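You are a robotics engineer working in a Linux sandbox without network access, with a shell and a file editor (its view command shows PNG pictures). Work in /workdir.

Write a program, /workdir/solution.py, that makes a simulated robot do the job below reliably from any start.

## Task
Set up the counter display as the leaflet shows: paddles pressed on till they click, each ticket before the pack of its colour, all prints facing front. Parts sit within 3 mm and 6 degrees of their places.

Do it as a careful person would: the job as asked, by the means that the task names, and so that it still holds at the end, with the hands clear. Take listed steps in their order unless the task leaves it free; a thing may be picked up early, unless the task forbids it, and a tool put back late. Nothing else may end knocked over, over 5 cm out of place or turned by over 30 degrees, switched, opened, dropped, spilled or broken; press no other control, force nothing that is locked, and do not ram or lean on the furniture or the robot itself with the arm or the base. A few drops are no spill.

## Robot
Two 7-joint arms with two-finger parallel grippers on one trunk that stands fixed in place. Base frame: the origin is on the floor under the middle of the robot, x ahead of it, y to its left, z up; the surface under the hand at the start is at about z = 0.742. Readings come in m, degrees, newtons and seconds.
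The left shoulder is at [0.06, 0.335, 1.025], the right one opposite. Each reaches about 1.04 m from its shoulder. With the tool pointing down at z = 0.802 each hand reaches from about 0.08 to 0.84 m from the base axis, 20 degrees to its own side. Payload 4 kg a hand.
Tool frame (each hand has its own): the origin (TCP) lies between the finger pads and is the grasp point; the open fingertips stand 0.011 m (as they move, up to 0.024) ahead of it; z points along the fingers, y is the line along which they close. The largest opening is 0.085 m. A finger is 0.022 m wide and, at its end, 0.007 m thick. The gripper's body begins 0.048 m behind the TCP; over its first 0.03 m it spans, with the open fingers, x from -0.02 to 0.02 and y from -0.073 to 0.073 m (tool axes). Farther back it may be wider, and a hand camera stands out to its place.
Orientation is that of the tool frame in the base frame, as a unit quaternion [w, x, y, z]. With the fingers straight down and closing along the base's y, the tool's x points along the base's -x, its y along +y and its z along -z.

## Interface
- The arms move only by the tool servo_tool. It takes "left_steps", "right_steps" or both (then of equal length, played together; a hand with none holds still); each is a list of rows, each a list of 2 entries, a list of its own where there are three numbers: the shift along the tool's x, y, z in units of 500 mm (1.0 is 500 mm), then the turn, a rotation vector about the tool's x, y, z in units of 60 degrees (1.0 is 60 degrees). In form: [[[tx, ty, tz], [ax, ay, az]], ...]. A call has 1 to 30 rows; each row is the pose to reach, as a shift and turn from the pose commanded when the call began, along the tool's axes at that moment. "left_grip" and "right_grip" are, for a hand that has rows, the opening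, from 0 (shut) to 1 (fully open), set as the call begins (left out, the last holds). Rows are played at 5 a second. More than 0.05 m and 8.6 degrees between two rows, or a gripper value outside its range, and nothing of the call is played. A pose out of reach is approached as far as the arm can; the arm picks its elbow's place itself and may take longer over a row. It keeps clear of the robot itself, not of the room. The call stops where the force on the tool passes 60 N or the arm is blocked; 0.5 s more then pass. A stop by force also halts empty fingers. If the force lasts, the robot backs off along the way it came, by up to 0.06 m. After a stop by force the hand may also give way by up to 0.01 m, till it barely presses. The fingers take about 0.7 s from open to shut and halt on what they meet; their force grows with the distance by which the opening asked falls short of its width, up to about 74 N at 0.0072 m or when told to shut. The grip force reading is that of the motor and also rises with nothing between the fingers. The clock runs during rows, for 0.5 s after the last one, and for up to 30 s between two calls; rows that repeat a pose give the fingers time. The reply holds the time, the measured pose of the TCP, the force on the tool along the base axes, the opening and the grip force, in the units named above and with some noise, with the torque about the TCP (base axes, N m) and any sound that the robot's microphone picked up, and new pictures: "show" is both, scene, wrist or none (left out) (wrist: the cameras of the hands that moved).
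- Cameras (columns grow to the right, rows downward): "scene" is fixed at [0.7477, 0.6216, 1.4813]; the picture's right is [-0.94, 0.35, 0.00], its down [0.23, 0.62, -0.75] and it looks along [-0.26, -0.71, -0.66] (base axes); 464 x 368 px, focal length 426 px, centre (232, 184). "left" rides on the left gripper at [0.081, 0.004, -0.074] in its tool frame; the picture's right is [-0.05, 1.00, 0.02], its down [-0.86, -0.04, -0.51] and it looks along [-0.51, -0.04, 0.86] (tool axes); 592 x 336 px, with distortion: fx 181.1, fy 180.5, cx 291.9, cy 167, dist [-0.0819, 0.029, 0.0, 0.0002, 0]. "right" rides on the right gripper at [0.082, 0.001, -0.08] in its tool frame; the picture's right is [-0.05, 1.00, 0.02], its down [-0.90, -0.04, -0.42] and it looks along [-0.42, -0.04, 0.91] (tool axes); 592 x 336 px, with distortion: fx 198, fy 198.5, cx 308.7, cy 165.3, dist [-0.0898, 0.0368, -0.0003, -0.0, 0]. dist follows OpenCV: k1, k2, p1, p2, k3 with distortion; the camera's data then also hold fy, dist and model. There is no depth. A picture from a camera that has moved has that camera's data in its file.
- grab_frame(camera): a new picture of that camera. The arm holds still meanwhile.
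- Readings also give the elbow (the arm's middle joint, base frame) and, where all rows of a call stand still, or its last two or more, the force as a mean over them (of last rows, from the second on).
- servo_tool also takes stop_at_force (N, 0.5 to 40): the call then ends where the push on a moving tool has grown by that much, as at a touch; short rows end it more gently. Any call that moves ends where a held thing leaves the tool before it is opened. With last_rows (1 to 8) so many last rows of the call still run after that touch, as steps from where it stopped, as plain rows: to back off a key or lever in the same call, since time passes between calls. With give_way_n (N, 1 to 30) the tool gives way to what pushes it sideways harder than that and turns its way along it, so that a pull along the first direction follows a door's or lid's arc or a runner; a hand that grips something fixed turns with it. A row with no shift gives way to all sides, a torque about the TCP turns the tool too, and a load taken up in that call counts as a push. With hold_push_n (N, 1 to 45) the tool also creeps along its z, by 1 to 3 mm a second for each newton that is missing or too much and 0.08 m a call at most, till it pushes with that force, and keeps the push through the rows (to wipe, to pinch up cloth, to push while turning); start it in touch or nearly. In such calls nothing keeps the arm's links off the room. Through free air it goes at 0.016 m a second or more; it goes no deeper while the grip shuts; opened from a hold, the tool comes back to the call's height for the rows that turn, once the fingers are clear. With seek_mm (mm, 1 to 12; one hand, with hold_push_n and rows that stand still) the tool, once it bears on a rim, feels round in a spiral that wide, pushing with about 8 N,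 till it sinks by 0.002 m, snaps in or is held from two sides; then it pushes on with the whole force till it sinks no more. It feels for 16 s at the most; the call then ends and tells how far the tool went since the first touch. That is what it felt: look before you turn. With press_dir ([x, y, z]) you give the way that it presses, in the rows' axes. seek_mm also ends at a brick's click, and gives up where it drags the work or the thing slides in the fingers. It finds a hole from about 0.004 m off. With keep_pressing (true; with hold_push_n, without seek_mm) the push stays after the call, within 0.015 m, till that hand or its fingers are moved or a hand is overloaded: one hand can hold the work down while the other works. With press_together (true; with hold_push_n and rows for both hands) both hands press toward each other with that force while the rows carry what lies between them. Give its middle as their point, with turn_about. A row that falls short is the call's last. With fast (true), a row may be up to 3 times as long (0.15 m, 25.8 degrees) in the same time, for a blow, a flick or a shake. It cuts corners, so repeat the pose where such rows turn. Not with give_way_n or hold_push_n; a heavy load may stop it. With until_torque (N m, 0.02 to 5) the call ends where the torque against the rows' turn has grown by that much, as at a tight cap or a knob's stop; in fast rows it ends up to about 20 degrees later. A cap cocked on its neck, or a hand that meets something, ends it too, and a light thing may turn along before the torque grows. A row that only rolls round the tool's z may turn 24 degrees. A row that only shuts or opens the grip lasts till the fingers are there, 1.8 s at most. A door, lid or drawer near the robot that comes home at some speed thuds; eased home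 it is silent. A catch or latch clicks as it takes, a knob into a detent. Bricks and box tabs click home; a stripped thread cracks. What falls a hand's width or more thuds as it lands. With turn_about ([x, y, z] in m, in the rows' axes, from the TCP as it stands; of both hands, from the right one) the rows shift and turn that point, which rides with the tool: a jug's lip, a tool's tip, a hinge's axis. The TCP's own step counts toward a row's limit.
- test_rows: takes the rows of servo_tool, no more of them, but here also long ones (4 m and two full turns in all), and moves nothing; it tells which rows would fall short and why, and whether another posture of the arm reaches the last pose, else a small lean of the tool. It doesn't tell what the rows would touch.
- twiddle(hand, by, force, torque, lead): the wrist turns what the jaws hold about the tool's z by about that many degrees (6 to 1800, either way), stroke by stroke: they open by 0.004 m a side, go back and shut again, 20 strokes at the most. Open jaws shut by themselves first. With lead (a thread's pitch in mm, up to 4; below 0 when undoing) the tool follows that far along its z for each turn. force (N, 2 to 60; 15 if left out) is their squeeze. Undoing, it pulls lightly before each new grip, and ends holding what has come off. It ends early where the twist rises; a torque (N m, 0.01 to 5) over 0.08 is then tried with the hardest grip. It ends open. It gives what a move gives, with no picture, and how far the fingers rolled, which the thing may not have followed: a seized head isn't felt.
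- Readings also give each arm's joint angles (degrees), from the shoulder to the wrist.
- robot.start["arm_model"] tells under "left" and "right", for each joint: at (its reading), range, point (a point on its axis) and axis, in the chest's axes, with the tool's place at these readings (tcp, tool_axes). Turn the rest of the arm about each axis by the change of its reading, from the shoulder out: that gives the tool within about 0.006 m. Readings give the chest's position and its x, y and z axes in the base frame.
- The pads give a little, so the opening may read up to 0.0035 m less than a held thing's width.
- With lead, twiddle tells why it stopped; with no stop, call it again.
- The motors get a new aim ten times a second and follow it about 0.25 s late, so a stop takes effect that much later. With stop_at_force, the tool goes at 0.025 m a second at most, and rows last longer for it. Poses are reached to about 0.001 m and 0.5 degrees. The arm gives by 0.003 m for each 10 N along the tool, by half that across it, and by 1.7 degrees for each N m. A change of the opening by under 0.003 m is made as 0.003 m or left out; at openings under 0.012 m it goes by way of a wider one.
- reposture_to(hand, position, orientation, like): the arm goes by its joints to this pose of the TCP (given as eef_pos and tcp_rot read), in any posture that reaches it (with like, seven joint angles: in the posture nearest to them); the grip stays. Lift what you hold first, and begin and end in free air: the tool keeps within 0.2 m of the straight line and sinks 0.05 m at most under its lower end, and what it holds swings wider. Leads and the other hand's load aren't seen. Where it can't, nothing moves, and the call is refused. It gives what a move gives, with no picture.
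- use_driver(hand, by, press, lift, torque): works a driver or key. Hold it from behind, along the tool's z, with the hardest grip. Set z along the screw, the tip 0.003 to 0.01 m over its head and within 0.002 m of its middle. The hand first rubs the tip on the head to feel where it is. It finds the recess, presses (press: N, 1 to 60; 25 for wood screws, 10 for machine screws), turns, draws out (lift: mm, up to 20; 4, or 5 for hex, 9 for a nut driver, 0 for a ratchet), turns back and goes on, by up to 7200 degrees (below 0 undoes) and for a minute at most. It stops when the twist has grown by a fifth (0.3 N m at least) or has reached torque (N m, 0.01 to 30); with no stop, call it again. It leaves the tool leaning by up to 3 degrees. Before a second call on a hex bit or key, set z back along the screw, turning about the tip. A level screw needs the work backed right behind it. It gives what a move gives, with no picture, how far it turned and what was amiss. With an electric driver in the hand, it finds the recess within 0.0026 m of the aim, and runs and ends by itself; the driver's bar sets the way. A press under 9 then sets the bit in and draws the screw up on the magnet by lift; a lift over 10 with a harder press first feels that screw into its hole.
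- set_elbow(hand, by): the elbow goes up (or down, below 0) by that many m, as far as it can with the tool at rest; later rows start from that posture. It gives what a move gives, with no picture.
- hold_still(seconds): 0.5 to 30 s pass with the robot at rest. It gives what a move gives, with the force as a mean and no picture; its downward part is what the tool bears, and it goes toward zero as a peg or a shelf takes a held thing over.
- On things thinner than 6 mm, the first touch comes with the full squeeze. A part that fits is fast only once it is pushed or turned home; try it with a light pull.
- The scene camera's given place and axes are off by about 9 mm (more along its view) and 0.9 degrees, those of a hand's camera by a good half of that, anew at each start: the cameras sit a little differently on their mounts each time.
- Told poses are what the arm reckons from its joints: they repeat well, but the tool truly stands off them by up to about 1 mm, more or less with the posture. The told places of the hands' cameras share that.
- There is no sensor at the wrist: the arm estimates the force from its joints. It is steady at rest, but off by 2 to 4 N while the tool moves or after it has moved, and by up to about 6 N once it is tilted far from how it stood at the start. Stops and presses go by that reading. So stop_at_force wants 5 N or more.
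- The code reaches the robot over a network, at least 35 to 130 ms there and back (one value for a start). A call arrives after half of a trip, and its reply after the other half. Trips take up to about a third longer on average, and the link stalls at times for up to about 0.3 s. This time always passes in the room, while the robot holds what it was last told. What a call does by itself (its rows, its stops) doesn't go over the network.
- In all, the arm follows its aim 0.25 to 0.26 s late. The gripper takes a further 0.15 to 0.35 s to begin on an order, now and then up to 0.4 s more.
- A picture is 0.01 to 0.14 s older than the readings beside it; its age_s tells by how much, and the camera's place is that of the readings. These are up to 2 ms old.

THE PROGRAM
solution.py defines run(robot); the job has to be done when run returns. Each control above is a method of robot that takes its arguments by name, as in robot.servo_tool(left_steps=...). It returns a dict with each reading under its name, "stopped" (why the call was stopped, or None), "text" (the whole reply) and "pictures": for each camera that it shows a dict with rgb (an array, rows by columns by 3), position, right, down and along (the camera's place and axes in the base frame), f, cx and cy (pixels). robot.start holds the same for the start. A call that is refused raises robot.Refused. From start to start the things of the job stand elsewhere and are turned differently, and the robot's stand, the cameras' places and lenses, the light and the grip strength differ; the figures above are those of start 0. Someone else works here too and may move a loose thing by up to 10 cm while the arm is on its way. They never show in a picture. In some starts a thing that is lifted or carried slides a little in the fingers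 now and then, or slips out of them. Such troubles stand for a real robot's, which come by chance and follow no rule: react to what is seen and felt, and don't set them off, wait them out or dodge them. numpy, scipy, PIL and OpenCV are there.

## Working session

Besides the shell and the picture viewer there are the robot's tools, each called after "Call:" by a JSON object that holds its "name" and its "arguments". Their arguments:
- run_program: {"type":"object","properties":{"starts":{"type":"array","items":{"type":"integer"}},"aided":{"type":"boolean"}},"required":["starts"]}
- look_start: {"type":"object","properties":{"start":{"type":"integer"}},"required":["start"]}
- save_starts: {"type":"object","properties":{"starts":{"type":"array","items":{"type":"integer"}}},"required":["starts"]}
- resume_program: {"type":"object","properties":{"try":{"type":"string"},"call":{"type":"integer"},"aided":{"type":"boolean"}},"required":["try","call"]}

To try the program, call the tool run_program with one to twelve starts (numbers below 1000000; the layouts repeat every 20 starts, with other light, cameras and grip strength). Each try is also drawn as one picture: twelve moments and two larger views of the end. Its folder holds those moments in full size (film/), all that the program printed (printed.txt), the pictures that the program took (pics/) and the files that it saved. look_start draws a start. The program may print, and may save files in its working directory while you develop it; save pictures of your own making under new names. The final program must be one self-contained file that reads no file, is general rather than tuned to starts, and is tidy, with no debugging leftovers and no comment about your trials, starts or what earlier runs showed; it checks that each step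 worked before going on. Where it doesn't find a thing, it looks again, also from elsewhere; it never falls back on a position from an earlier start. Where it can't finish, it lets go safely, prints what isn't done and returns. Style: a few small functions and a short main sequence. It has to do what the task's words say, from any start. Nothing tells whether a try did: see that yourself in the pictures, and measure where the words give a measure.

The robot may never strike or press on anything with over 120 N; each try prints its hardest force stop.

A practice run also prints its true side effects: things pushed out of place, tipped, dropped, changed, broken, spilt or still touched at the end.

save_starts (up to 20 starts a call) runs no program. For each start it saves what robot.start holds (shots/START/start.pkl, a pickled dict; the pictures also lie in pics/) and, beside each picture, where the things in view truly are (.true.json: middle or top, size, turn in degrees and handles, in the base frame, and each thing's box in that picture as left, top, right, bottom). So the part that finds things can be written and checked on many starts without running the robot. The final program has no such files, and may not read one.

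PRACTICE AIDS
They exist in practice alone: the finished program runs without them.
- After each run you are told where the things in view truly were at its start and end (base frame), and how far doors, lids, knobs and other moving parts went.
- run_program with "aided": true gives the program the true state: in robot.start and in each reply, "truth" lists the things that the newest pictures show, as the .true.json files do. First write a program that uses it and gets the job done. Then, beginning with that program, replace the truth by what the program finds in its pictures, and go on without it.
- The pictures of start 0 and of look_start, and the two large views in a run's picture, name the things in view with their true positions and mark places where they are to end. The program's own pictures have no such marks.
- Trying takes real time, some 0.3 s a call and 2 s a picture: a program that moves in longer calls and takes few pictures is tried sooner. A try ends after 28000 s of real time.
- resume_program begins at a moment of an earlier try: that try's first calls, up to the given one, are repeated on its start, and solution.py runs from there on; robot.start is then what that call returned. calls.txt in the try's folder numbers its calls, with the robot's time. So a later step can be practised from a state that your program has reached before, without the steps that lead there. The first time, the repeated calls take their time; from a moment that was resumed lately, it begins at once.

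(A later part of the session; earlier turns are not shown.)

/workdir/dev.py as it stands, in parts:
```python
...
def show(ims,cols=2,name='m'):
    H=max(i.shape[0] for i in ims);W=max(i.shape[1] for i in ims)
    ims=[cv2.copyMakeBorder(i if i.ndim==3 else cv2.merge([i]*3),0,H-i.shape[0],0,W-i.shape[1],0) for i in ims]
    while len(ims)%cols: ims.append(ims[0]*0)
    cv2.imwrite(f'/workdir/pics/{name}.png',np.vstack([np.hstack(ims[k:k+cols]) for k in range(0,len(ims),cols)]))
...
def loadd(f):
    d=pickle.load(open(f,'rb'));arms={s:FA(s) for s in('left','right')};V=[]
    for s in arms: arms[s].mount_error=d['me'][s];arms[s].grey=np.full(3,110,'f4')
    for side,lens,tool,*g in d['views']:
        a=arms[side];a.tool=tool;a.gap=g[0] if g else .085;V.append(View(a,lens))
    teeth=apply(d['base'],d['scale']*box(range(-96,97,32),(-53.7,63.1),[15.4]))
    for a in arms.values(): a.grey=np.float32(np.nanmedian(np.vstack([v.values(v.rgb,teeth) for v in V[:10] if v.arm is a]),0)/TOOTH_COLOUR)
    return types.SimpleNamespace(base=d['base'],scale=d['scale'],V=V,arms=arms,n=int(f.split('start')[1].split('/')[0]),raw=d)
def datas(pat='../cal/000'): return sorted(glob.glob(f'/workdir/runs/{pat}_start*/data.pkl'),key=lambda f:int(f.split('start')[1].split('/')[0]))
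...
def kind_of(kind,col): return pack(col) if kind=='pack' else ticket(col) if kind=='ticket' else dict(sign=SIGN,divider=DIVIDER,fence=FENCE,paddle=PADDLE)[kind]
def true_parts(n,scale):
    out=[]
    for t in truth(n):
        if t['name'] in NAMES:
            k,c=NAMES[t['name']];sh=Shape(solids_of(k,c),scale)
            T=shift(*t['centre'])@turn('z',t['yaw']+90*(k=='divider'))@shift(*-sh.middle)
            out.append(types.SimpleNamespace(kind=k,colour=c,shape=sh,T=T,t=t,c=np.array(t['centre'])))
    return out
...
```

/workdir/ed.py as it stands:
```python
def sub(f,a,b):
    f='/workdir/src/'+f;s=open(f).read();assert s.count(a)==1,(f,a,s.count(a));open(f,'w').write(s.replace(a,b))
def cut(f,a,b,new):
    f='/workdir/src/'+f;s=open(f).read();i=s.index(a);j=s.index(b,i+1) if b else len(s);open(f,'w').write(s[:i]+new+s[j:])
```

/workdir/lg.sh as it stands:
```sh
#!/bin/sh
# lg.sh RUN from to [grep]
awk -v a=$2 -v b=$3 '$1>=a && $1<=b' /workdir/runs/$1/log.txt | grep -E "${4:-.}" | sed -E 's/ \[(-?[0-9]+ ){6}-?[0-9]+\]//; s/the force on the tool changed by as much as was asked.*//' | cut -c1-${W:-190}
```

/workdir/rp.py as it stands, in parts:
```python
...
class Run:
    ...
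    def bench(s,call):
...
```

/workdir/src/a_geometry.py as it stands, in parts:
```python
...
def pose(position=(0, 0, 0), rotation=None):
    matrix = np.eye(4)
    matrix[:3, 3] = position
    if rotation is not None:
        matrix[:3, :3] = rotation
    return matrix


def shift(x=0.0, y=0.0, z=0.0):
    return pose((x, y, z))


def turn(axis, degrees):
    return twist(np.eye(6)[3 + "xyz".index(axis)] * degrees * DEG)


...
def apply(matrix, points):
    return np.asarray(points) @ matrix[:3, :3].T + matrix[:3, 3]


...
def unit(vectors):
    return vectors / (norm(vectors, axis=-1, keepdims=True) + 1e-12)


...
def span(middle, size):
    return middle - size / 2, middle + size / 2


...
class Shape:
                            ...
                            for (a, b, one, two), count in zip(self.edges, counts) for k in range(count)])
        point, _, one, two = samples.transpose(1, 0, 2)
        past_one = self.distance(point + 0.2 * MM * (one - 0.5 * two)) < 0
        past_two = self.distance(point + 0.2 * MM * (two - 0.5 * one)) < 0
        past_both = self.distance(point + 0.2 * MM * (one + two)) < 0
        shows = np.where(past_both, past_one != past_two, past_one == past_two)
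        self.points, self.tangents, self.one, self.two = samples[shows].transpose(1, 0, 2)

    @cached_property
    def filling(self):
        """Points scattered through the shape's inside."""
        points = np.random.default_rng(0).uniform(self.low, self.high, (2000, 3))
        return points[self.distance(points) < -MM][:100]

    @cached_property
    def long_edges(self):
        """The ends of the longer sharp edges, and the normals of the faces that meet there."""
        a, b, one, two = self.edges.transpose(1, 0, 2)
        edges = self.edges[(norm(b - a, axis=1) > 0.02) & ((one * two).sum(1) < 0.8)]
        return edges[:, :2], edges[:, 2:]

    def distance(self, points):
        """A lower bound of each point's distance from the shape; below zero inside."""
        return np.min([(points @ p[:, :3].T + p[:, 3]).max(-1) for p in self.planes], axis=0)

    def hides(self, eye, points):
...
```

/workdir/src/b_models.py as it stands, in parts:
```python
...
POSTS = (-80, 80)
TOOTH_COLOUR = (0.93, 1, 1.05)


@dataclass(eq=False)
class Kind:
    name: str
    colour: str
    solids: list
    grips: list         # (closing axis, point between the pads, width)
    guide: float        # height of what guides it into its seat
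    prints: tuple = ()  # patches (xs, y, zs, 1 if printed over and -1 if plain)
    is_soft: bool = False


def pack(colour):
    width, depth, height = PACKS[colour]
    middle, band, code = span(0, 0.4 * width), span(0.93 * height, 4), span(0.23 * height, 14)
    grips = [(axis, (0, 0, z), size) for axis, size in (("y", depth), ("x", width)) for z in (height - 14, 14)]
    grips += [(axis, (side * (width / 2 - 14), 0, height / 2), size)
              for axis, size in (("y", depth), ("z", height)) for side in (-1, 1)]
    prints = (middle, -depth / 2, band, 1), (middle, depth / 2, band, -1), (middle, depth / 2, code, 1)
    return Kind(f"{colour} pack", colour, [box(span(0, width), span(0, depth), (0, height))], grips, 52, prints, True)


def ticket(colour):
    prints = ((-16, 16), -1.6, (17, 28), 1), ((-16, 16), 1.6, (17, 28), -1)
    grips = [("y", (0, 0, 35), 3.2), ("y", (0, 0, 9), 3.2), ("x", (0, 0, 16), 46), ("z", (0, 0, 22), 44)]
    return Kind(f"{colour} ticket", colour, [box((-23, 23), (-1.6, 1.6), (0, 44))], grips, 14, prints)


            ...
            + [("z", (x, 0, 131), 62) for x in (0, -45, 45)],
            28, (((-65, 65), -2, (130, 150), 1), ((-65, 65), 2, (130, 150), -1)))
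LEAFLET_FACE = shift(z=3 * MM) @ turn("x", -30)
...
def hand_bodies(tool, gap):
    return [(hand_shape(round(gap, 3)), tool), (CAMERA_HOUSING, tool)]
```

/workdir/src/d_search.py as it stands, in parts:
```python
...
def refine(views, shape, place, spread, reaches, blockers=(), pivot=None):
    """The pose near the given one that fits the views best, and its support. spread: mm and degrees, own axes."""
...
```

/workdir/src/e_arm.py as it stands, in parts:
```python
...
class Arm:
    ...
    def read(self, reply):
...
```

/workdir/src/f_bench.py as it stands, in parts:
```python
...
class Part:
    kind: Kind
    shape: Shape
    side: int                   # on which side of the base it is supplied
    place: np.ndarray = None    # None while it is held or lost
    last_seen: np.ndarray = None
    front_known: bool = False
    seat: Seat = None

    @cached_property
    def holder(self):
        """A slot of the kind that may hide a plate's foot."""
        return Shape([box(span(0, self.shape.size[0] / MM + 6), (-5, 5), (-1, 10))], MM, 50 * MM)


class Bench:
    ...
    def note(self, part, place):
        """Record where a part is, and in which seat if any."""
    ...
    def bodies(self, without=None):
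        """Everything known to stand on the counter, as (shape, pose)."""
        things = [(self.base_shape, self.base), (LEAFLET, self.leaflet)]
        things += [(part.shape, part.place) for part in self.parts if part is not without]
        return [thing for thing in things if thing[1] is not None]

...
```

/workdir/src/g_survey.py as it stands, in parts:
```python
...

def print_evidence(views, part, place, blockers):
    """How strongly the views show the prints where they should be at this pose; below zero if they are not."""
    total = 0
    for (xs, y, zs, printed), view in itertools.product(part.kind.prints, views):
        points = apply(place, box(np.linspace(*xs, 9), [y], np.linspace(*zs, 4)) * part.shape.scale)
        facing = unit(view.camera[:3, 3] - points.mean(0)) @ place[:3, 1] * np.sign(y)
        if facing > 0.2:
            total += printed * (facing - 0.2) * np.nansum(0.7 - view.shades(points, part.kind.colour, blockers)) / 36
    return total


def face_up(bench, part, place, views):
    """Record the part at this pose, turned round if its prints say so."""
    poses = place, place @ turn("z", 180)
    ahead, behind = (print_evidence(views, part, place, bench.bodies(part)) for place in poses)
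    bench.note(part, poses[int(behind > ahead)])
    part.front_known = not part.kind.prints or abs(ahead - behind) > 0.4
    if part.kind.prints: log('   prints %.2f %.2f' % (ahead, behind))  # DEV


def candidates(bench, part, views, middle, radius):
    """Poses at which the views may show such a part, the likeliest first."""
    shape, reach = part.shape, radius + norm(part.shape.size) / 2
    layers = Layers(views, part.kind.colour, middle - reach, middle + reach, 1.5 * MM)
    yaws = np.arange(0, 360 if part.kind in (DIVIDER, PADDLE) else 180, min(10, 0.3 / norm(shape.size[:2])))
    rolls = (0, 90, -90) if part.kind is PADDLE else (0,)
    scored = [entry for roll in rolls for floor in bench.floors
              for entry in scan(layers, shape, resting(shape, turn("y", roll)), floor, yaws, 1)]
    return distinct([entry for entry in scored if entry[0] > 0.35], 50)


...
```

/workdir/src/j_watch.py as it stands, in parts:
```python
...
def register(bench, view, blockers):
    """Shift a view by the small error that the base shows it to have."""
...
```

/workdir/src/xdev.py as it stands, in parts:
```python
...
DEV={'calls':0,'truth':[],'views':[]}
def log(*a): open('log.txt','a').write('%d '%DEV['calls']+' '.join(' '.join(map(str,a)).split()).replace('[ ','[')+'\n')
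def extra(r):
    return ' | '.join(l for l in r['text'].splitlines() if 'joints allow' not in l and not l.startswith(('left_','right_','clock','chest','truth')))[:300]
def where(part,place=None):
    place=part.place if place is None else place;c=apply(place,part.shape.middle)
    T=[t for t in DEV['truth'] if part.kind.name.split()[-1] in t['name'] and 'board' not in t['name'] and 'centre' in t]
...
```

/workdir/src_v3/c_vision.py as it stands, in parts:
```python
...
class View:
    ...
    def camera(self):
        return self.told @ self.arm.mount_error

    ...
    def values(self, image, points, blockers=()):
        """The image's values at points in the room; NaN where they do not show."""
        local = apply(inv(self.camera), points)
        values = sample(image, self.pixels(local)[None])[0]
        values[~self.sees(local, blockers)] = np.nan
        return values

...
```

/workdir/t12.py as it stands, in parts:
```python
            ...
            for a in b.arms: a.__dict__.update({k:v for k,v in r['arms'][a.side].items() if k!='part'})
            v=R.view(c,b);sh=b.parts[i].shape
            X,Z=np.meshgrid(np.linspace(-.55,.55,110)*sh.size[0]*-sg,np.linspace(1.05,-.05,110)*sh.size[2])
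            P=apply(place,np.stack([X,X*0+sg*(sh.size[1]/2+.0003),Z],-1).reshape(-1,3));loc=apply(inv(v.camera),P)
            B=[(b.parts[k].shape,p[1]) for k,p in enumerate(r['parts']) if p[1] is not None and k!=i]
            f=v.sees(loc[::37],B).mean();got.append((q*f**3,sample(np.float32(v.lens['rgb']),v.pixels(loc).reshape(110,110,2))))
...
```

View /workdir/pics/m.png

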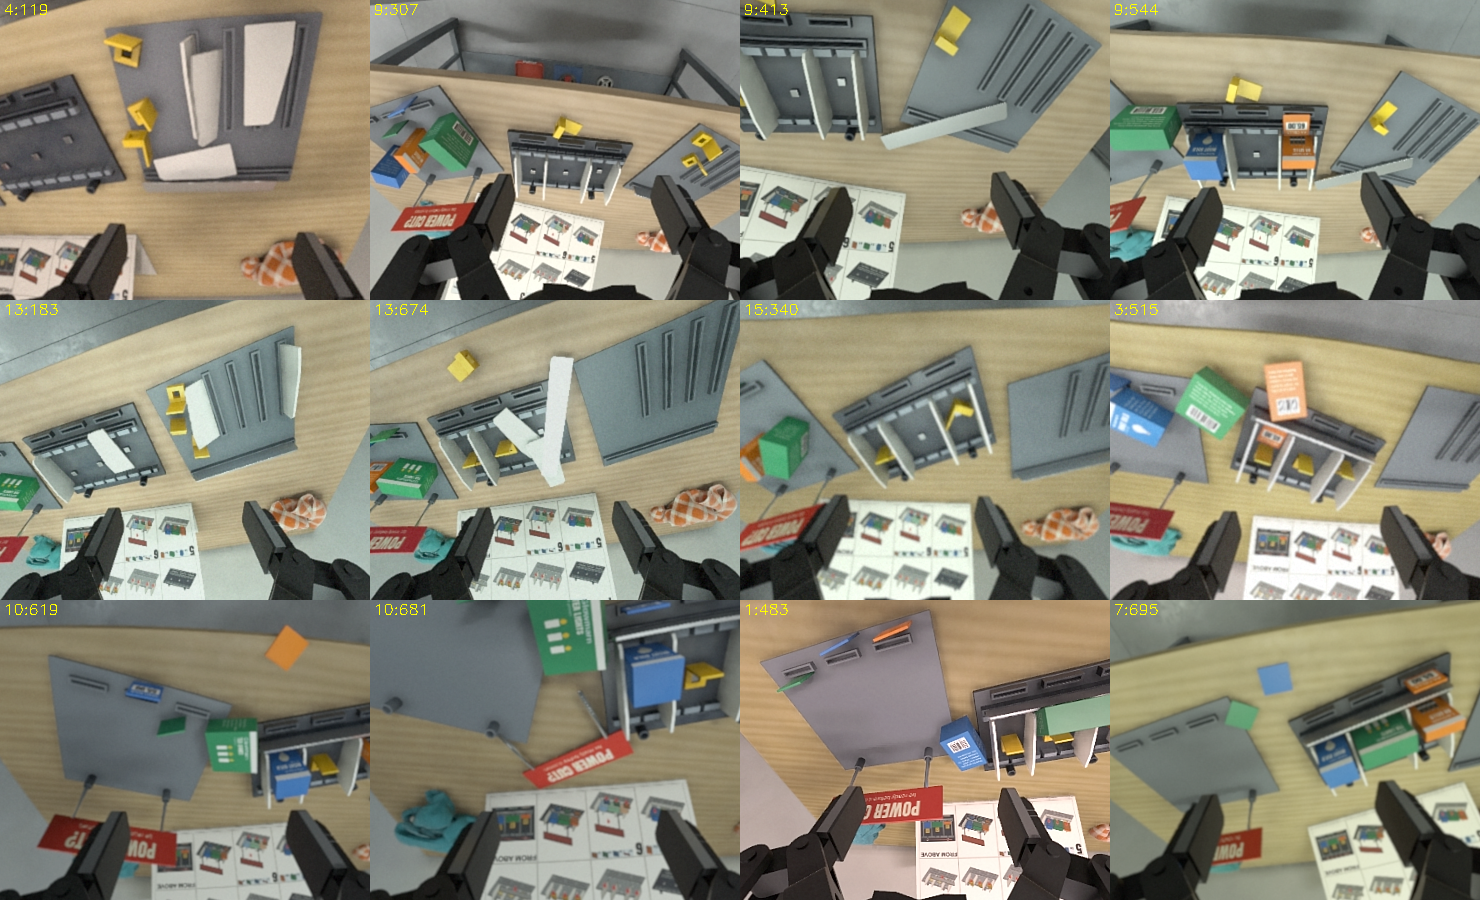

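```bash
cd /workdir && sed -i 's/sh=b.parts\[i\].shape/sh=b.shapes[b.kinds[nm]]/; s/(b.parts\[k\].shape,p\[1\])/(b.shapes[b.kinds[p[0]]],p[1])/' t12.py && OMP_NUM_THREADS=1 python t12.py 015_start7 015_start10 015_start1 015_start4 015_start13 014_start6
```

```text
(no output)
```

View /workdir/pics/m.png

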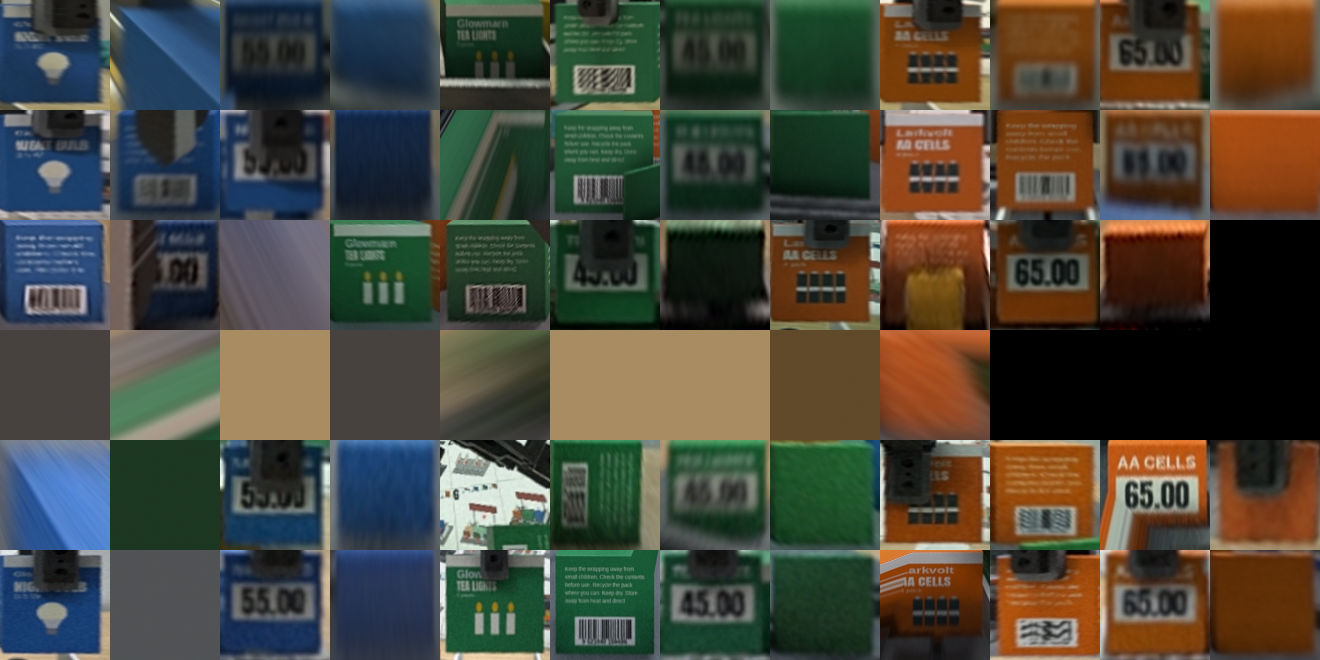

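```bash
cd /workdir && cat runs/015_start*/log.txt | grep confirm | sed -E 's/(orange|green|blue) //' | awk '{k=$3" "$4; s[k]=s[k]" "$5} END{for(k in s) print k":"s[k]}' | python -c "
import sys,numpy as np
for l in sorted(sys.stdin):
    k,v=l.split(':');v=np.sort(np.array(v.split(),float));print(k,len(v),' '.join('%.2f'%x for x in v[:14]),'... med %.2f'%np.median(v))
"; sed -n 40,80p dev.py; cat tr.py; W=170 ./lg.sh 015_start9 570 600 | head -30
```

```text
divider False 21 0.07 0.08 0.11 0.11 0.16 0.19 0.29 0.93 0.93 0.93 0.93 0.93 0.93 0.93 ... med 0.93
divider True 100 0.11 0.26 0.43 0.51 0.55 0.57 0.60 0.62 0.62 0.63 0.63 0.64 0.64 0.64 ... med 0.79
fence False 6 0.11 0.78 0.84 0.93 0.94 0.95 ... med 0.89
fence True 13 0.59 0.60 0.62 0.66 0.66 0.67 0.68 0.70 0.78 0.80 0.82 0.85 0.96 ... med 0.68
pack False 3 0.81 0.82 0.86 ... med 0.82
pack True 9 0.69 0.77 0.77 0.80 0.82 0.83 0.83 0.84 0.87 ... med 0.82
paddle False 63 0.01 0.40 0.41 0.43 0.43 0.44 0.44 0.46 0.46 0.47 0.47 0.47 0.48 0.48 ... med 0.65
paddle True 66 0.03 0.08 0.09 0.09 0.16 0.17 0.23 0.31 0.46 0.50 0.56 0.59 0.61 0.62 ... med 0.73
sign False 14 0.63 0.69 0.75 0.78 0.82 0.83 0.83 0.84 0.84 0.85 0.85 0.86 0.86 0.88 ... med 0.83
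ticket False 42 0.59 0.63 0.64 0.64 0.64 0.66 0.66 0.67 0.67 0.68 0.69 0.71 0.71 0.71 ... med 0.74
ticket True 8 0.52 0.65 0.70 0.70 0.71 0.79 0.83 0.90 ... med 0.70
            ab=np.argsort(off,1)[:,:2];r=np.arange(len(pts));ta,tb=t[r,ab[:,0]],t[r,ab[:,1]];W=np.zeros((len(pts),len(s)));W[r,ab[:,0]]=tb/(tb-ta+1e-12);W[r,ab[:,1]]=-ta/(tb-ta+1e-12);B.append(W)
        dP=np.zeros((len(keys),len(sh.points),3))
        for j,k in enumerate(keys):
            s2=make(types.SimpleNamespace(**{**D,k:D[k]+.01}))
            for i in range(len(sol)): dP[j,own==i]=B[i]@((np.asarray(s2[i])-np.asarray(sol[i]))*100*scale)
        now=np.array(places(x));rates=np.array([np.array(places(x+s))-now for s in np.diag(spread)*1e-3])*1e3;rows=[]
        for k,v in enumerate(sights):
            idx=v.edges(sh,now[k],getattr(v,'block',[]));px,n,*f=v.match(sh,now[k],idx,reach);P=apply(now[k],sh.points[idx])
            pull=((v.pixels(P+1e-5*np.eye(3)[:,None])-px)*n).sum(2).T*1e5
            lever=pull[:,:,None]*np.c_[sh.points[idx],np.ones(len(idx))][:,None]
            rows.append((np.c_[lever.reshape(-1,12)@rates[:,k,:3].reshape(-1,12).T,np.einsum('ni,jni->nj',pull@now[k][:3,:3],dP[:,idx])*sd],*f))
        J,o,st,ln=map(np.concatenate,zip(*rows));tr=np.minimum(ln/3,1)*np.minimum(st/25,1);step=np.zeros(J.shape[1])
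        for w in np.geomspace(reach/2,max(.3,reach/8),5):
            W=tr/(w*w+(o-J@step)**2);H=(J.T*W)@J+4*np.eye(len(step));step=np.linalg.solve(H,J.T@(W*o)-4*np.r_[x/spread,np.zeros(len(keys))])
        x=x+step[:len(x)]*spread
        for j,k in enumerate(keys): D[k]+=step[len(x)+j]*sd
        res=abs(o-J@step)
    print('median',np.median(res[st>15]).round(3),'support',np.mean((res<.7)&(st>0)).round(2))
    print({k:round(float(v),2) for k,v in D.items()})
    return x,D,Shape(make(types.SimpleNamespace(**D)),scale)
from tr import truth
def log(*a): pass
def loadd(f):
    d=pickle.load(open(f,'rb'));arms={s:FA(s) for s in('left','right')};V=[]
    for s in arms: arms[s].mount_error=d['me'][s];arms[s].grey=np.full(3,110,'f4')
    for side,lens,tool,*g in d['views']:
        a=arms[side];a.tool=tool;a.gap=g[0] if g else .085;V.append(View(a,lens))
    teeth=apply(d['base'],d['scale']*box(range(-96,97,32),(-53.7,63.1),[15.4]))
    for a in arms.values(): a.grey=np.float32(np.nanmedian(np.vstack([v.values(v.rgb,teeth) for v in V[:10] if v.arm is a]),0)/TOOTH_COLOUR)
    return types.SimpleNamespace(base=d['base'],scale=d['scale'],V=V,arms=arms,n=int(f.split('start')[1].split('/')[0]),raw=d)
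def datas(pat='../cal/000'): return sorted(glob.glob(f'/workdir/runs/{pat}_start*/data.pkl'),key=lambda f:int(f.split('start')[1].split('/')[0]))
NAMES={'cell pack':('pack','orange'),'tea light pack':('pack','green'),'night bulb pack':('pack','blue'),'orange ticket':('ticket','orange'),'green ticket':('ticket','green'),'blue ticket':('ticket','blue'),'header sign':('sign','red'),'divider':('divider','white'),'front fence':('fence','white'),'paddle':('paddle','yellow')}
def solids_of(kind,col): return kind_of(kind,col).solids
def kind_of(kind,col): return pack(col) if kind=='pack' else ticket(col) if kind=='ticket' else dict(sign=SIGN,divider=DIVIDER,fence=FENCE,paddle=PADDLE)[kind]
def true_parts(n,scale):
    out=[]
    for t in truth(n):
        if t['name'] in NAMES:
            k,c=NAMES[t['name']];sh=Shape(solids_of(k,c),scale)
            T=shift(*t['centre'])@turn('z',t['yaw']+90*(k=='divider'))@shift(*-sh.middle)
            out.append(types.SimpleNamespace(kind=k,colour=c,shape=sh,T=T,t=t,c=np.array(t['centre'])))
import json,glob,pickle,os
def truth(i):
    T={}
    for f in glob.glob(f'shots/{i}/pics/*.true.json'):
        d=json.load(open(f))
        for t in d['things']:
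            t.pop('box',None)
            T[(t['name'],tuple(t.get('centre',t.get('top',[]))))]=t
    return [T[k] for k in sorted(T)]
def start(i): return pickle.load(open(f'shots/{i}/start.pkl','rb'))
def allstarts(): return sorted(int(x) for x in os.listdir('shots'))
571 r 9 t 1012.4 [434.3 -343.1 972.8] e [1.1 -0.2 -0.6] 0.3 F [0.9 0.4 -1.3] gap 85.0 0.2
572 r 2 t 1013.4 [432.7 -342.2 974. ] e [-0.5 0.7 0.6] 0.4 F [0.6 0.6 -1.4] gap 85.0 0.0
574 r 9 t 1015.8 [420.8 -447.2 973.5] e [0. -0.9 0.1] 0.1 F [1.9 0.4 1.6] gap 85.0 0.0
575 r 2 t 1016.8 [420.5 -446.1 973.5] e [-0.3 0.2 0.1] 0.3 F [1.5 0.4 1.4] gap 85.0 0.1
577 r 9 t 1019.3 [319.9 -469.4 973.3] e [0.5 0.5 -0.1] 0.4 F [2.5 0.7 -0.6] gap 85.0 0.0
578 r 2 t 1020.3 [319. -469.7 973.3] e [-0.4 0.2 -0.1] 0.2 F [3. 1. -0.9] gap 85.0 0.1
579 confirm blue ticket False 0.75 TRUE-this [0.1 -0.8 -0.8] yaw 0 tilt 0
579 confirm sign False 0.83 TRUE-this [-0.4 0.2 0. ] yaw -0 tilt 2
579 prints 0.52 -0.52
579 found green ticket 0.76 sure True TRUE-this [0. -0. 0.3] yaw 1 tilt 0
579 SURVEYED
579 ==== PLAN green ticket 1.8 | l ('y', (0, 0, 35), 15, 0) [5. 0. 51.] [23. 23.]
580 r 3 t 1022.7 [300.3 -500.7 1020.4] e [0.3 -0.7 0.4] 0.5 F [2.2 1.2 -1.6] gap 85.0 0.0
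581 r 2 t 1023.7 [299.9 -499.1 1019.3] e [-0.1 0.9 -0.7] 0.4 F [2.2 1.5 -1.2] gap 85.0 0.1
582 l 1 t 1025.2 [299.6 500.6 1019.8] e [0.4 -0.2 -0.1] 0.0 F [-0.8 -0.9 -0.9] gap 22.8 0.0
582 TROUBLE the left hand has no free way
582 SURVEY
583 l 1 t 1027.1 [299.6 500.6 1019.8] e [0. 0. 0.] 0.0 F [-0.8 -0.9 -0.9] gap 85.0 0.1
584 r 12 t 1030.1 [267. -373.4 971.8] e [0.8 -1.1 -1.6] 0.5 F [1.6 -0.2 -1.1] gap 85.0 0.1
585 r 2 t 1031.0 [265.4 -371.7 974.4] e [-0.8 0.6 1. ] 0.4 F [2.2 -0.6 -0.3] gap 85.0 0.0
587 r 20 t 1035.7 [307.4 -333. 973.6] e [0.5 0.6 -0.2] 0.4 F [0.1 1. -1.2] gap 85.0 0.1
588 r 17 t 1039.7 [342.4 -302.7 973.3] e [0.3 -1.6 -0.1] 0.5 F [1.2 0.5 -0.2] gap 85.0 0.0
589 r 2 t 1040.6 [341.7 -300.4 973.7] e [-0.4 0.7 0.3] 0.4 F [1. 0.5 -0.9] gap 85.0 0.0
591 r 9 t 1043.2 [435.5 -348.8 972.9] e [0.5 -0.6 -0.5] 0.3 F [1.3 0.1 -0.6] gap 84.7 0.1
592 r 2 t 1044.2 [435.3 -347.4 973. ] e [0.3 0.8 -0.4] 0.3 F [0.7 -0.1 -0.6] gap 85.0 0.3
594 r 9 t 1046.6 [422.6 -451.4 973.4] e [0.1 0.1 0. ] 0.3 F [0.7 0.8 -0.2] gap 85.0 0.0
595 r 2 t 1047.6 [422.4 -451.6 974.2] e [-0.1 -0.1 0.8] 0.4 F [0.8 0.4 -0.1] gap 85.0 0.0
597 r 9 t 1050.0 [320.8 -474.2 972.7] e [-0.4 1. -0.7] 0.4 F [1.7 0.2 -0.1] gap 85.0 0.0
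598 r 2 t 1051.0 [321.2 -476.2 972.6] e [0. -1. -0.8] 0.3 F [1.3 0.4 -0.1] gap 85.0 0.1
599 confirm green ticket False 0.76 TRUE-this [0. -0.3 0.2] yaw 1 tilt 0
```

```bash
cd /workdir && rm -rf src_v4 && cp -r src src_v4 && cat ed.py && cat > t13.py <<'E'
"""mean paleness maps of faces from surveys (cal data) and runs"""
from rp import *
acc={}
def add(nm,sg,v,sh,place,B,tag):
    s=sh.solids[0];lo,hi=s.min(0),s.max(0)
    X,Z=np.meshgrid(np.linspace(lo[0],hi[0],40),np.linspace(hi[2],lo[2],40));P=apply(place,np.stack([X,X*0+sg*hi[1],Z],-1).reshape(-1,3))
    f=unit(v.camera[:3,3]-P.mean(0))@place[:3,1]*sg
    if f<.45: return
    c=v.values(v.rgb,P,B)/v.arm.grey;p=c.min(1)/c.max(1)
    if np.isfinite(p).mean()<.6: return
    pl=np.nanpercentile(p,20);acc.setdefault((nm,sg),[]).append(((p-pl)/max(.25,.9-pl)).reshape(40,40))
for f in datas():
    d=loadd(f);T=true_parts(d.n,d.scale)
    for t in T:
        if t.kind in('pack','ticket','sign'):
            B=[(u.shape,u.T) for u in T if u is not t];V=d.V[11:16]
            P,_=refine(V,t.shape,t.T,(1,1,.5,1,.3,2),(3,2,1.5),B)
            if t.kind=='ticket': B.append((Part(None,t.shape,1).holder,P))
            for v in d.V:
              if norm(v.camera[:3,3]-P[:3,3])<.4:
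                for sg in(-1,1): add(t.colour+' '+t.kind,sg,v,t.shape,P,B,'s')
ims=[]
for k in sorted(acc,key=lambda k:(k[1],k[0])):
    m=np.nan_to_num(np.nanmean(acc[k],0));print(k,len(acc[k]),' '.join('%d'%round(x*10) for x in m[::2,8:32].mean(1)))
    ims.append(cv2.resize(np.uint8(np.clip(m,0,1)*255),(160,160),interpolation=0))
show(ims,7)
E
OMP_NUM_THREADS=1 python t13.py 2>&1 | grep -v -i warn
```

```text
def sub(f,a,b):
    f='/workdir/src/'+f;s=open(f).read();assert s.count(a)==1,(f,a,s.count(a));open(f,'w').write(s.replace(a,b))
def cut(f,a,b,new):
    f='/workdir/src/'+f;s=open(f).read();i=s.index(a);j=s.index(b,i+1) if b else len(s);open(f,'w').write(s[:i]+new+s[j:])
  m=np.nan_to_num(np.nanmean(acc[k],0));print(k,len(acc[k]),' '.join('%d'%round(x*10) for x in m[::2,8:32].mean(1)))
('blue pack', -1) 4 6 11 10 3 2 4 8 6 1 2 4 5 5 5 3 1 0 0 1 5
('blue ticket', -1) 6 0 -4 -3 0 2 2 5 8 10 11 11 11 10 8 4 0 0 0 0 0
('green pack', -1) 26 7 10 10 4 5 3 4 4 1 1 1 2 5 6 6 5 3 0 0 3
('green ticket', -1) 7 1 -3 -3 0 1 3 6 8 10 11 11 11 10 7 4 0 0 0 0 0
('orange pack', -1) 12 5 10 9 4 3 3 4 3 1 1 3 4 6 7 5 2 1 0 1 3
('orange ticket', -1) 9 0 -1 -1 1 2 2 5 8 10 10 11 10 8 6 2 0 0 0 0 0
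('red sign', -1) 21 3 1 1 4 7 7 6 6 6 6 6 4 1 0 2 3 2 0 0 2
('blue pack', 1) 11 1 -1 1 2 2 1 2 2 1 2 0 1 7 10 11 11 11 9 5 5
('blue ticket', 1) 8 3 1 0 0 0 0 0 0 0 0 0 0 0 0 0 0 0 0 0 0
('green pack', 1) 29 2 0 1 3 3 2 3 2 2 3 0 1 7 10 10 10 11 10 5 4
('green ticket', 1) 2 3 0 -1 -1 0 0 0 0 1 1 1 1 1 1 1 0 0 0 0 0
('orange pack', 1) 5 1 -1 0 1 1 1 1 1 1 1 0 1 6 9 10 10 10 8 5 6
('orange ticket', 1) 8 3 1 0 0 0 0 0 0 0 0 0 0 0 0 0 0 0 0 0 0
('red sign', 1) 3 1 0 0 0 0 0 0 0 0 0 0 0 0 0 0 0 0 0 1 5
```

View /workdir/pics/m.png

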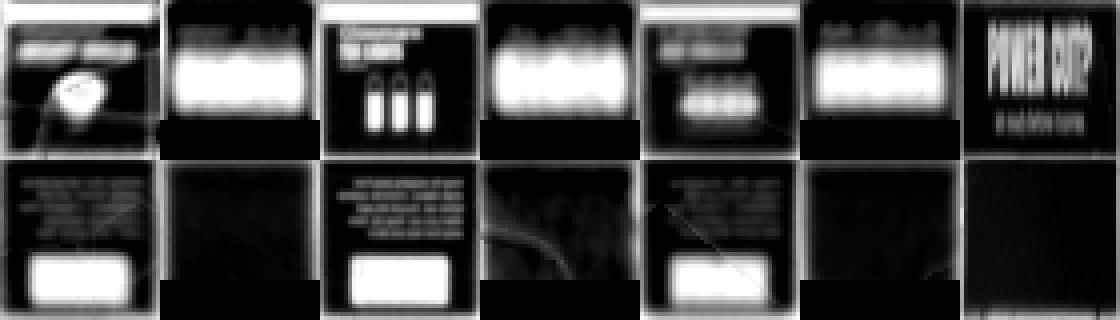

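```bash
cd /workdir && cat > /tmp/e1.py <<'E'
from ed import *
sub('b_models.py',"    prints: tuple = ()  # patches (xs, y, zs, 1 if printed over and -1 if plain)","    prints: tuple = ()  # (face: -1 front or 1 back; width, bottom and top as shares of the face; paleness)")
sub('b_models.py',"    middle, band, code = span(0, 0.4 * width), span(0.93 * height, 4), span(0.23 * height, 14)\n","")
sub('b_models.py',"    prints = (middle, -depth / 2, band, 1), (middle, depth / 2, band, -1), (middle, depth / 2, code, 1)\n","")
sub('b_models.py',"grips, 52, prints, True)","grips, 52, PACK_PRINTS, True)")
sub('b_models.py',"    prints = ((-16, 16), -1.6, (17, 28), 1), ((-16, 16), 1.6, (17, 28), -1)\n","")
sub('b_models.py',"grips, 14, prints)","grips, 14, TICKET_PRINTS)")
sub('b_models.py',"28, (((-65, 65), -2, (130, 150), 1), ((-65, 65), 2, (130, 150), -1)))","28, SIGN_PRINTS)")
sub('b_models.py',"TOOTH_COLOUR = (0.93, 1, 1.05)\n","""TOOTH_COLOUR = (0.93, 1, 1.05)
PACK_PRINTS = ((-1, 1, 0.87, 1, 1), (-1, 0.7, 0.6, 0.85, 0.3), (-1, 0.45, 0.2, 0.5, 0.5),
               (1, 0.75, 0.5, 0.87, 0.2), (1, 0.62, 0.08, 0.39, 1))
TICKET_PRINTS = (-1, 0.84, 0.31, 0.7, 1), (-1, 0.76, 0.76, 0.92, 0.3)
SIGN_PRINTS = (-1, 0.68, 0.4, 0.85, 0.6), (-1, 0.55, 0.15, 0.3, 0.25)
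""")
sub('a_geometry.py',"""    def distance(self, points):""",'''    @cached_property
    def turns(self):
        """The turns that leave the first solid much as it was, beginning with no turn."""
        size = np.ptp(self.solids[0], axis=0)
        middle = self.solids[0].min(0) + size / 2
        rotations = sorted(Rotation.create_group("O").as_matrix().round(), key=lambda rotation: -np.trace(rotation))
        return [pose(middle, rotation) @ shift(*-middle) for rotation in rotations
                if np.allclose(abs(rotation) @ size, size, rtol=0.13)]

    def distance(self, points):''')
cut('g_survey.py','def print_evidence','def candidates','''def print_evidence(views, part, place, blockers):
    """How much better the part's prints at this pose explain the views than plain faces do."""
    low, high = part.shape.solids[0][[0, -1]]
    x, z = (shares.ravel() for shares in np.meshgrid(np.linspace(0.05, 0.95, 19), np.linspace(0.05, 0.95, 19)))
    total, most = 0, 1e-6
    for side in (-1, 1) if part.kind.prints else ():
        points = apply(place, low + (high - low) * np.c_[x, np.full_like(x, side > 0), z])
        printed = sum(level * (face == side) * (abs(x - 0.5) < width / 2) * (bottom < z) * (z < top)
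                      for face, width, bottom, top, level in part.kind.prints)
        most = max(most, printed @ printed)
        for view in views:
            facing = unit(view.camera[:3, 3] - points.mean(0)) @ place[:3, 1] * side
            colours = view.values(view.rgb, points, blockers) / view.arm.grey
            if facing > 0.2 and np.isfinite(colours).mean() > 0.2:
                pale = colours.min(1) / (colours.max(1) + 1e-6)
                plain = min(np.nanpercentile(pale, 20), 0.6)
                total += (facing - 0.2) * np.nansum(printed * (2 * np.clip((pale - plain) / (0.9 - plain), 0, 1) - printed))
    return total / most


def face_up(bench, part, place, views):
    """Record the part at this pose, turned round or over if its prints say so."""
    poses = [place @ turned for turned in part.shape.turns if part.has_tumbled or turned[2, 2] > 0.9]
    evidence = np.array([print_evidence(views, part, turned, bench.bodies(part)) for turned in poses])
    bench.note(part, poses[evidence.argmax()])
    part.front_known = not part.kind.prints or (evidence > evidence.max() - 0.2).sum() == 1
    if part.kind.prints: log('   prints', evidence * 100)  # DEV


''')
sub('f_bench.py',"    front_known: bool = False\n","    front_known: bool = False\n    has_tumbled: bool = False\n")
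E
PYTHONPATH=. python /tmp/e1.py && cat > t14.py <<'E'
"""print evidence on initial surveys: true minus best other"""
from rp import *
res={}
for f in datas():
    d=loadd(f);T=true_parts(d.n,d.scale)
    for t in T:
        if t.kind in('pack','ticket','sign'):
            B=[(u.shape,u.T) for u in T if u is not t];V=d.V[11:16];p=Part(kind_of(t.kind,t.colour),t.shape,1)
            P,_=refine(V,t.shape,t.T,(1,1,.5,1,.3,2),(3,2,1.5),B)
            E=np.array([print_evidence(V,p,P@u,B) for u in t.shape.turns]);up=np.array([u[2,2]>.9 for u in t.shape.turns])
            res.setdefault(t.kind,[]).append((E[0]-E[1:][up[1:]].max(),E[0]-E[1:].max(),d.n,t.colour[0]))
for k,v in res.items():
    print(k,'upright',' '.join('%.2f(%d%s)'%(a,n,c) for a,b,n,c in sorted(v)[:16]),'med %.2f'%np.median([x[0] for x in v]),len(v),'unsure',sum(x[0]<.2 for x in v))
    print(k,'any',' '.join('%.2f'%b for b in sorted(x[1] for x in v)[:16]),'med %.2f'%np.median([x[1] for x in v]))
E
OMP_NUM_THREADS=1 python t14.py
```

```text
ticket upright 0.09(10g) 0.22(4b) 0.28(4o) 0.36(11o) 0.36(13g) 0.37(4g) 0.38(11b) 0.38(16o) 0.39(13b) 0.39(13o) 0.39(18g) 0.39(16b) 0.40(2g) 0.43(6b) 0.43(10o) 0.52(6o) med 0.57 36 unsure 1
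ticket any -0.11 -0.10 -0.05 -0.02 -0.01 -0.01 -0.01 -0.01 -0.01 -0.00 -0.00 -0.00 -0.00 -0.00 -0.00 -0.00 med 0.00
pack upright 0.28(10g) 0.36(11b) 0.36(13g) 0.39(2g) 0.39(16b) 0.40(10o) 0.41(1g) 0.42(16o) 0.48(2o) 0.49(13o) 0.51(11g) 0.51(17b) 0.52(6g) 0.52(4b) 0.53(16g) 0.55(4o) med 0.58 36 unsure 0
pack any 0.13 0.17 0.19 0.22 0.24 0.24 0.25 0.25 0.25 0.29 0.29 0.30 0.32 0.33 0.33 0.34 med 0.37
sign upright 0.84(17r) 0.93(10r) 1.01(2r) 1.04(6r) 1.17(11r) 1.27(5r) 1.29(1r) 1.29(18r) 1.35(13r) 1.36(9r) 1.53(4r) 2.19(16r) med 1.28 12 unsure 0
sign any 0.64 0.69 0.73 0.84 0.84 0.94 0.95 0.97 0.99 1.27 1.49 1.62 med 0.94
```

```bash
cd /workdir && cat > t15.py <<'E'
"""print evidence at check"""
from rp import *
for d in sorted(glob.glob('runs/01[45]_start*')):
    name=d[5:];L=open(d+'/log.txt').read().splitlines();R=None
    for i,l in enumerate(L):
        if 'PLAN' in l: nm=' '.join(l.split('PLAN ')[1].split(' |')[0].split()[:2])
        if 'VERIFY' in l and sys.argv[1] in nm:
            R=R or Run(name);c=int(l.split()[0])
            try: b=R.bench(c)
            except ValueError: break
            V=[R.view(k,b) for k in(c-1,c)]
            for v,o in zip(V,V[::-1]): v.other_hand=hand_bodies(o.tool,o.arm.gap)
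            p=[p for p in b.parts if p.kind.name==nm][0];s=[s for s in b.seats if s.kind is p.kind][0];B=b.bodies(p)
            for v in V: register(b,v,B[1:]+[(p.shape,b.base@s.goal)])
            P,_=refine(V,p.shape,b.base@s.goal,[2]*6,(4,3,2,1.5),B)
            print(name,nm,np.array([print_evidence(V,p,P@u,B) for u in p.shape.turns]))
print([np.diag(u)[:3] for u in p.shape.turns])
E
OMP_NUM_THREADS=1 python t15.py ticket;OMP_NUM_THREADS=1 python t15.py pack
```

```text
014_start6 orange ticket [0.52 0.12 0.12 0.   0.51 0.   0.   0.  ]
014_start6 green ticket [0.66 0.28 0.28 0.   0.63 0.   0.   0.  ]
014_start6 blue ticket [0.64 0.23 0.23 0.   0.62 0.   0.   0.  ]
015_start1 orange ticket [0.46 0.07 0.07 0.   0.46 0.   0.   0.  ]
015_start1 green ticket [0.65 0.22 0.23 0.   0.61 0.   0.   0.  ]
015_start10 blue ticket [0.62 0.23 0.23 0.   0.61 0.   0.   0.  ]
015_start13 orange ticket [ 0.    0.    0.   -0.52  0.   -0.54 -0.4  -0.4 ]
015_start13 blue ticket [-0.29 -0.13 -0.13  0.   -0.34  0.    0.    0.  ]
015_start3 green ticket [0.52 0.17 0.18 0.   0.5  0.   0.   0.  ]
015_start7 orange ticket [0.44 0.09 0.09 0.   0.44 0.   0.   0.  ]
[array([1., 1., 1.]), array([0., 1., 0.]), array([0., 1., 0.]), array([ 1., -1., -1.]), array([-1.,  1., -1.]), array([-1., -1.,  1.]), array([ 0., -1.,  0.]), array([ 0., -1.,  0.])]
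014_start1 orange pack [ 0.46 -0.04  0.05  0.09]
014_start6 orange pack [ 0.01 -0.04 -0.33 -0.21]
014_start6 green pack [ 0.42 -0.03  0.02 -0.02  0.01  0.07 -0.02 -0.27]
014_start6 blue pack [ 0.53 -0.   -0.04  0.1   0.11  0.1  -0.01 -0.1 ]
015_start1 orange pack [ 0.45 -0.06  0.05  0.09]
015_start10 orange pack [ 0.52  0.   -0.06  0.03]
015_start7 orange pack [0.47 0.03 0.09 0.14]
015_start7 green pack [ 0.05 -0.11 -0.09 -0.02 -0.19 -0.16 -0.13 -0.08]
015_start9 orange pack [0.62 0.08 0.14 0.15]
015_start9 blue pack [ 0.53  0.   -0.04  0.1   0.08 -0.2  -0.   -0.1 ]
[array([1., 1., 1.]), array([0., 0., 1.]), array([0., 0., 1.]), array([ 1., -1., -1.]), array([-1.,  1., -1.]), array([-1., -1.,  1.]), array([ 0.,  0., -1.]), array([ 0.,  0., -1.])]
```

```bash
cd /workdir && grep -n -E "blue ticket|prints|VERIFY|TROUBLE|INJ" runs/015_start13/log.txt | tail -22 | cut -c1-170
```

```text
1750:1195 TROUBLE the orange pack is not in the hand
2027:1358 TROUBLE the green pack does not go into its place
2053:1383 prints 0.06 -0.03
2060:1388 prints -0.16 0.16
2064:1392 prints -0.00 -0.01
2067:1395 prints 0.07 -0.12
2070:1398 prints -0.04 0.00
2074:1402 prints -0.12 0.04
2078:1406 prints -0.06 0.00
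2462:1613 TROUBLE the green pack does not go into its place
2507:1653 INJECTED DROP blue pack [349.2 -36.7 189.6] thud
2508:1653 TROUBLE the blue pack is not in the hand
2524:1670 confirm blue ticket False 0.79 TRUE-this [-1.4 -0.8 -0.4] yaw 0 tilt 0
2568:1697 VERIFY 0.67 1.00 [-0.1 0.4 0.6] [0.3 0.5 0.1] TRUE-this [0.3 -1.3 0.5] yaw -0 tilt 0
2569:1697 prints 0.18 -0.18
2587:1714 INJECTED DROP green ticket [136.2 -92.3 152.7] thud
2588:1714 TROUBLE the green ticket is not in the hand
2606:1731 confirm blue ticket False 0.72 TRUE-this [-1.5 -1.4 -0.4] yaw 1 tilt 0
2610:1731 ==== PLAN blue ticket 0.7 | r ('y', (0, 0, 35), 0, 0) [-0. 0. 47.5] [23. 23.]
2662:1765 VERIFY 0.72 1.00 [0.4 0.9 -0.4] [1. -0. -0.2] TRUE-this [0.2 -1.1 0.5] yaw -0 tilt 0
2663:1765 prints 0.48 -0.48
2921:1915 TROUBLE the sign does not go into its place
```

```bash
cd /workdir && grep -h " order" runs/01[45]_start*/log.txt | cut -d' ' -f2- | sort | uniq -c; python rp.py 1 2 015_start13 1697 1765; ls runs/015_start13/pics | wc -l; python -c "
from rp import *
R=Run('015_start13');print(len(R.rec),R.pic[1765])"
```

```text
     16 order ['orange', 'green', 'blue']
1494
744 /workdir/runs/015_start13/pics/1836_left.png
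```

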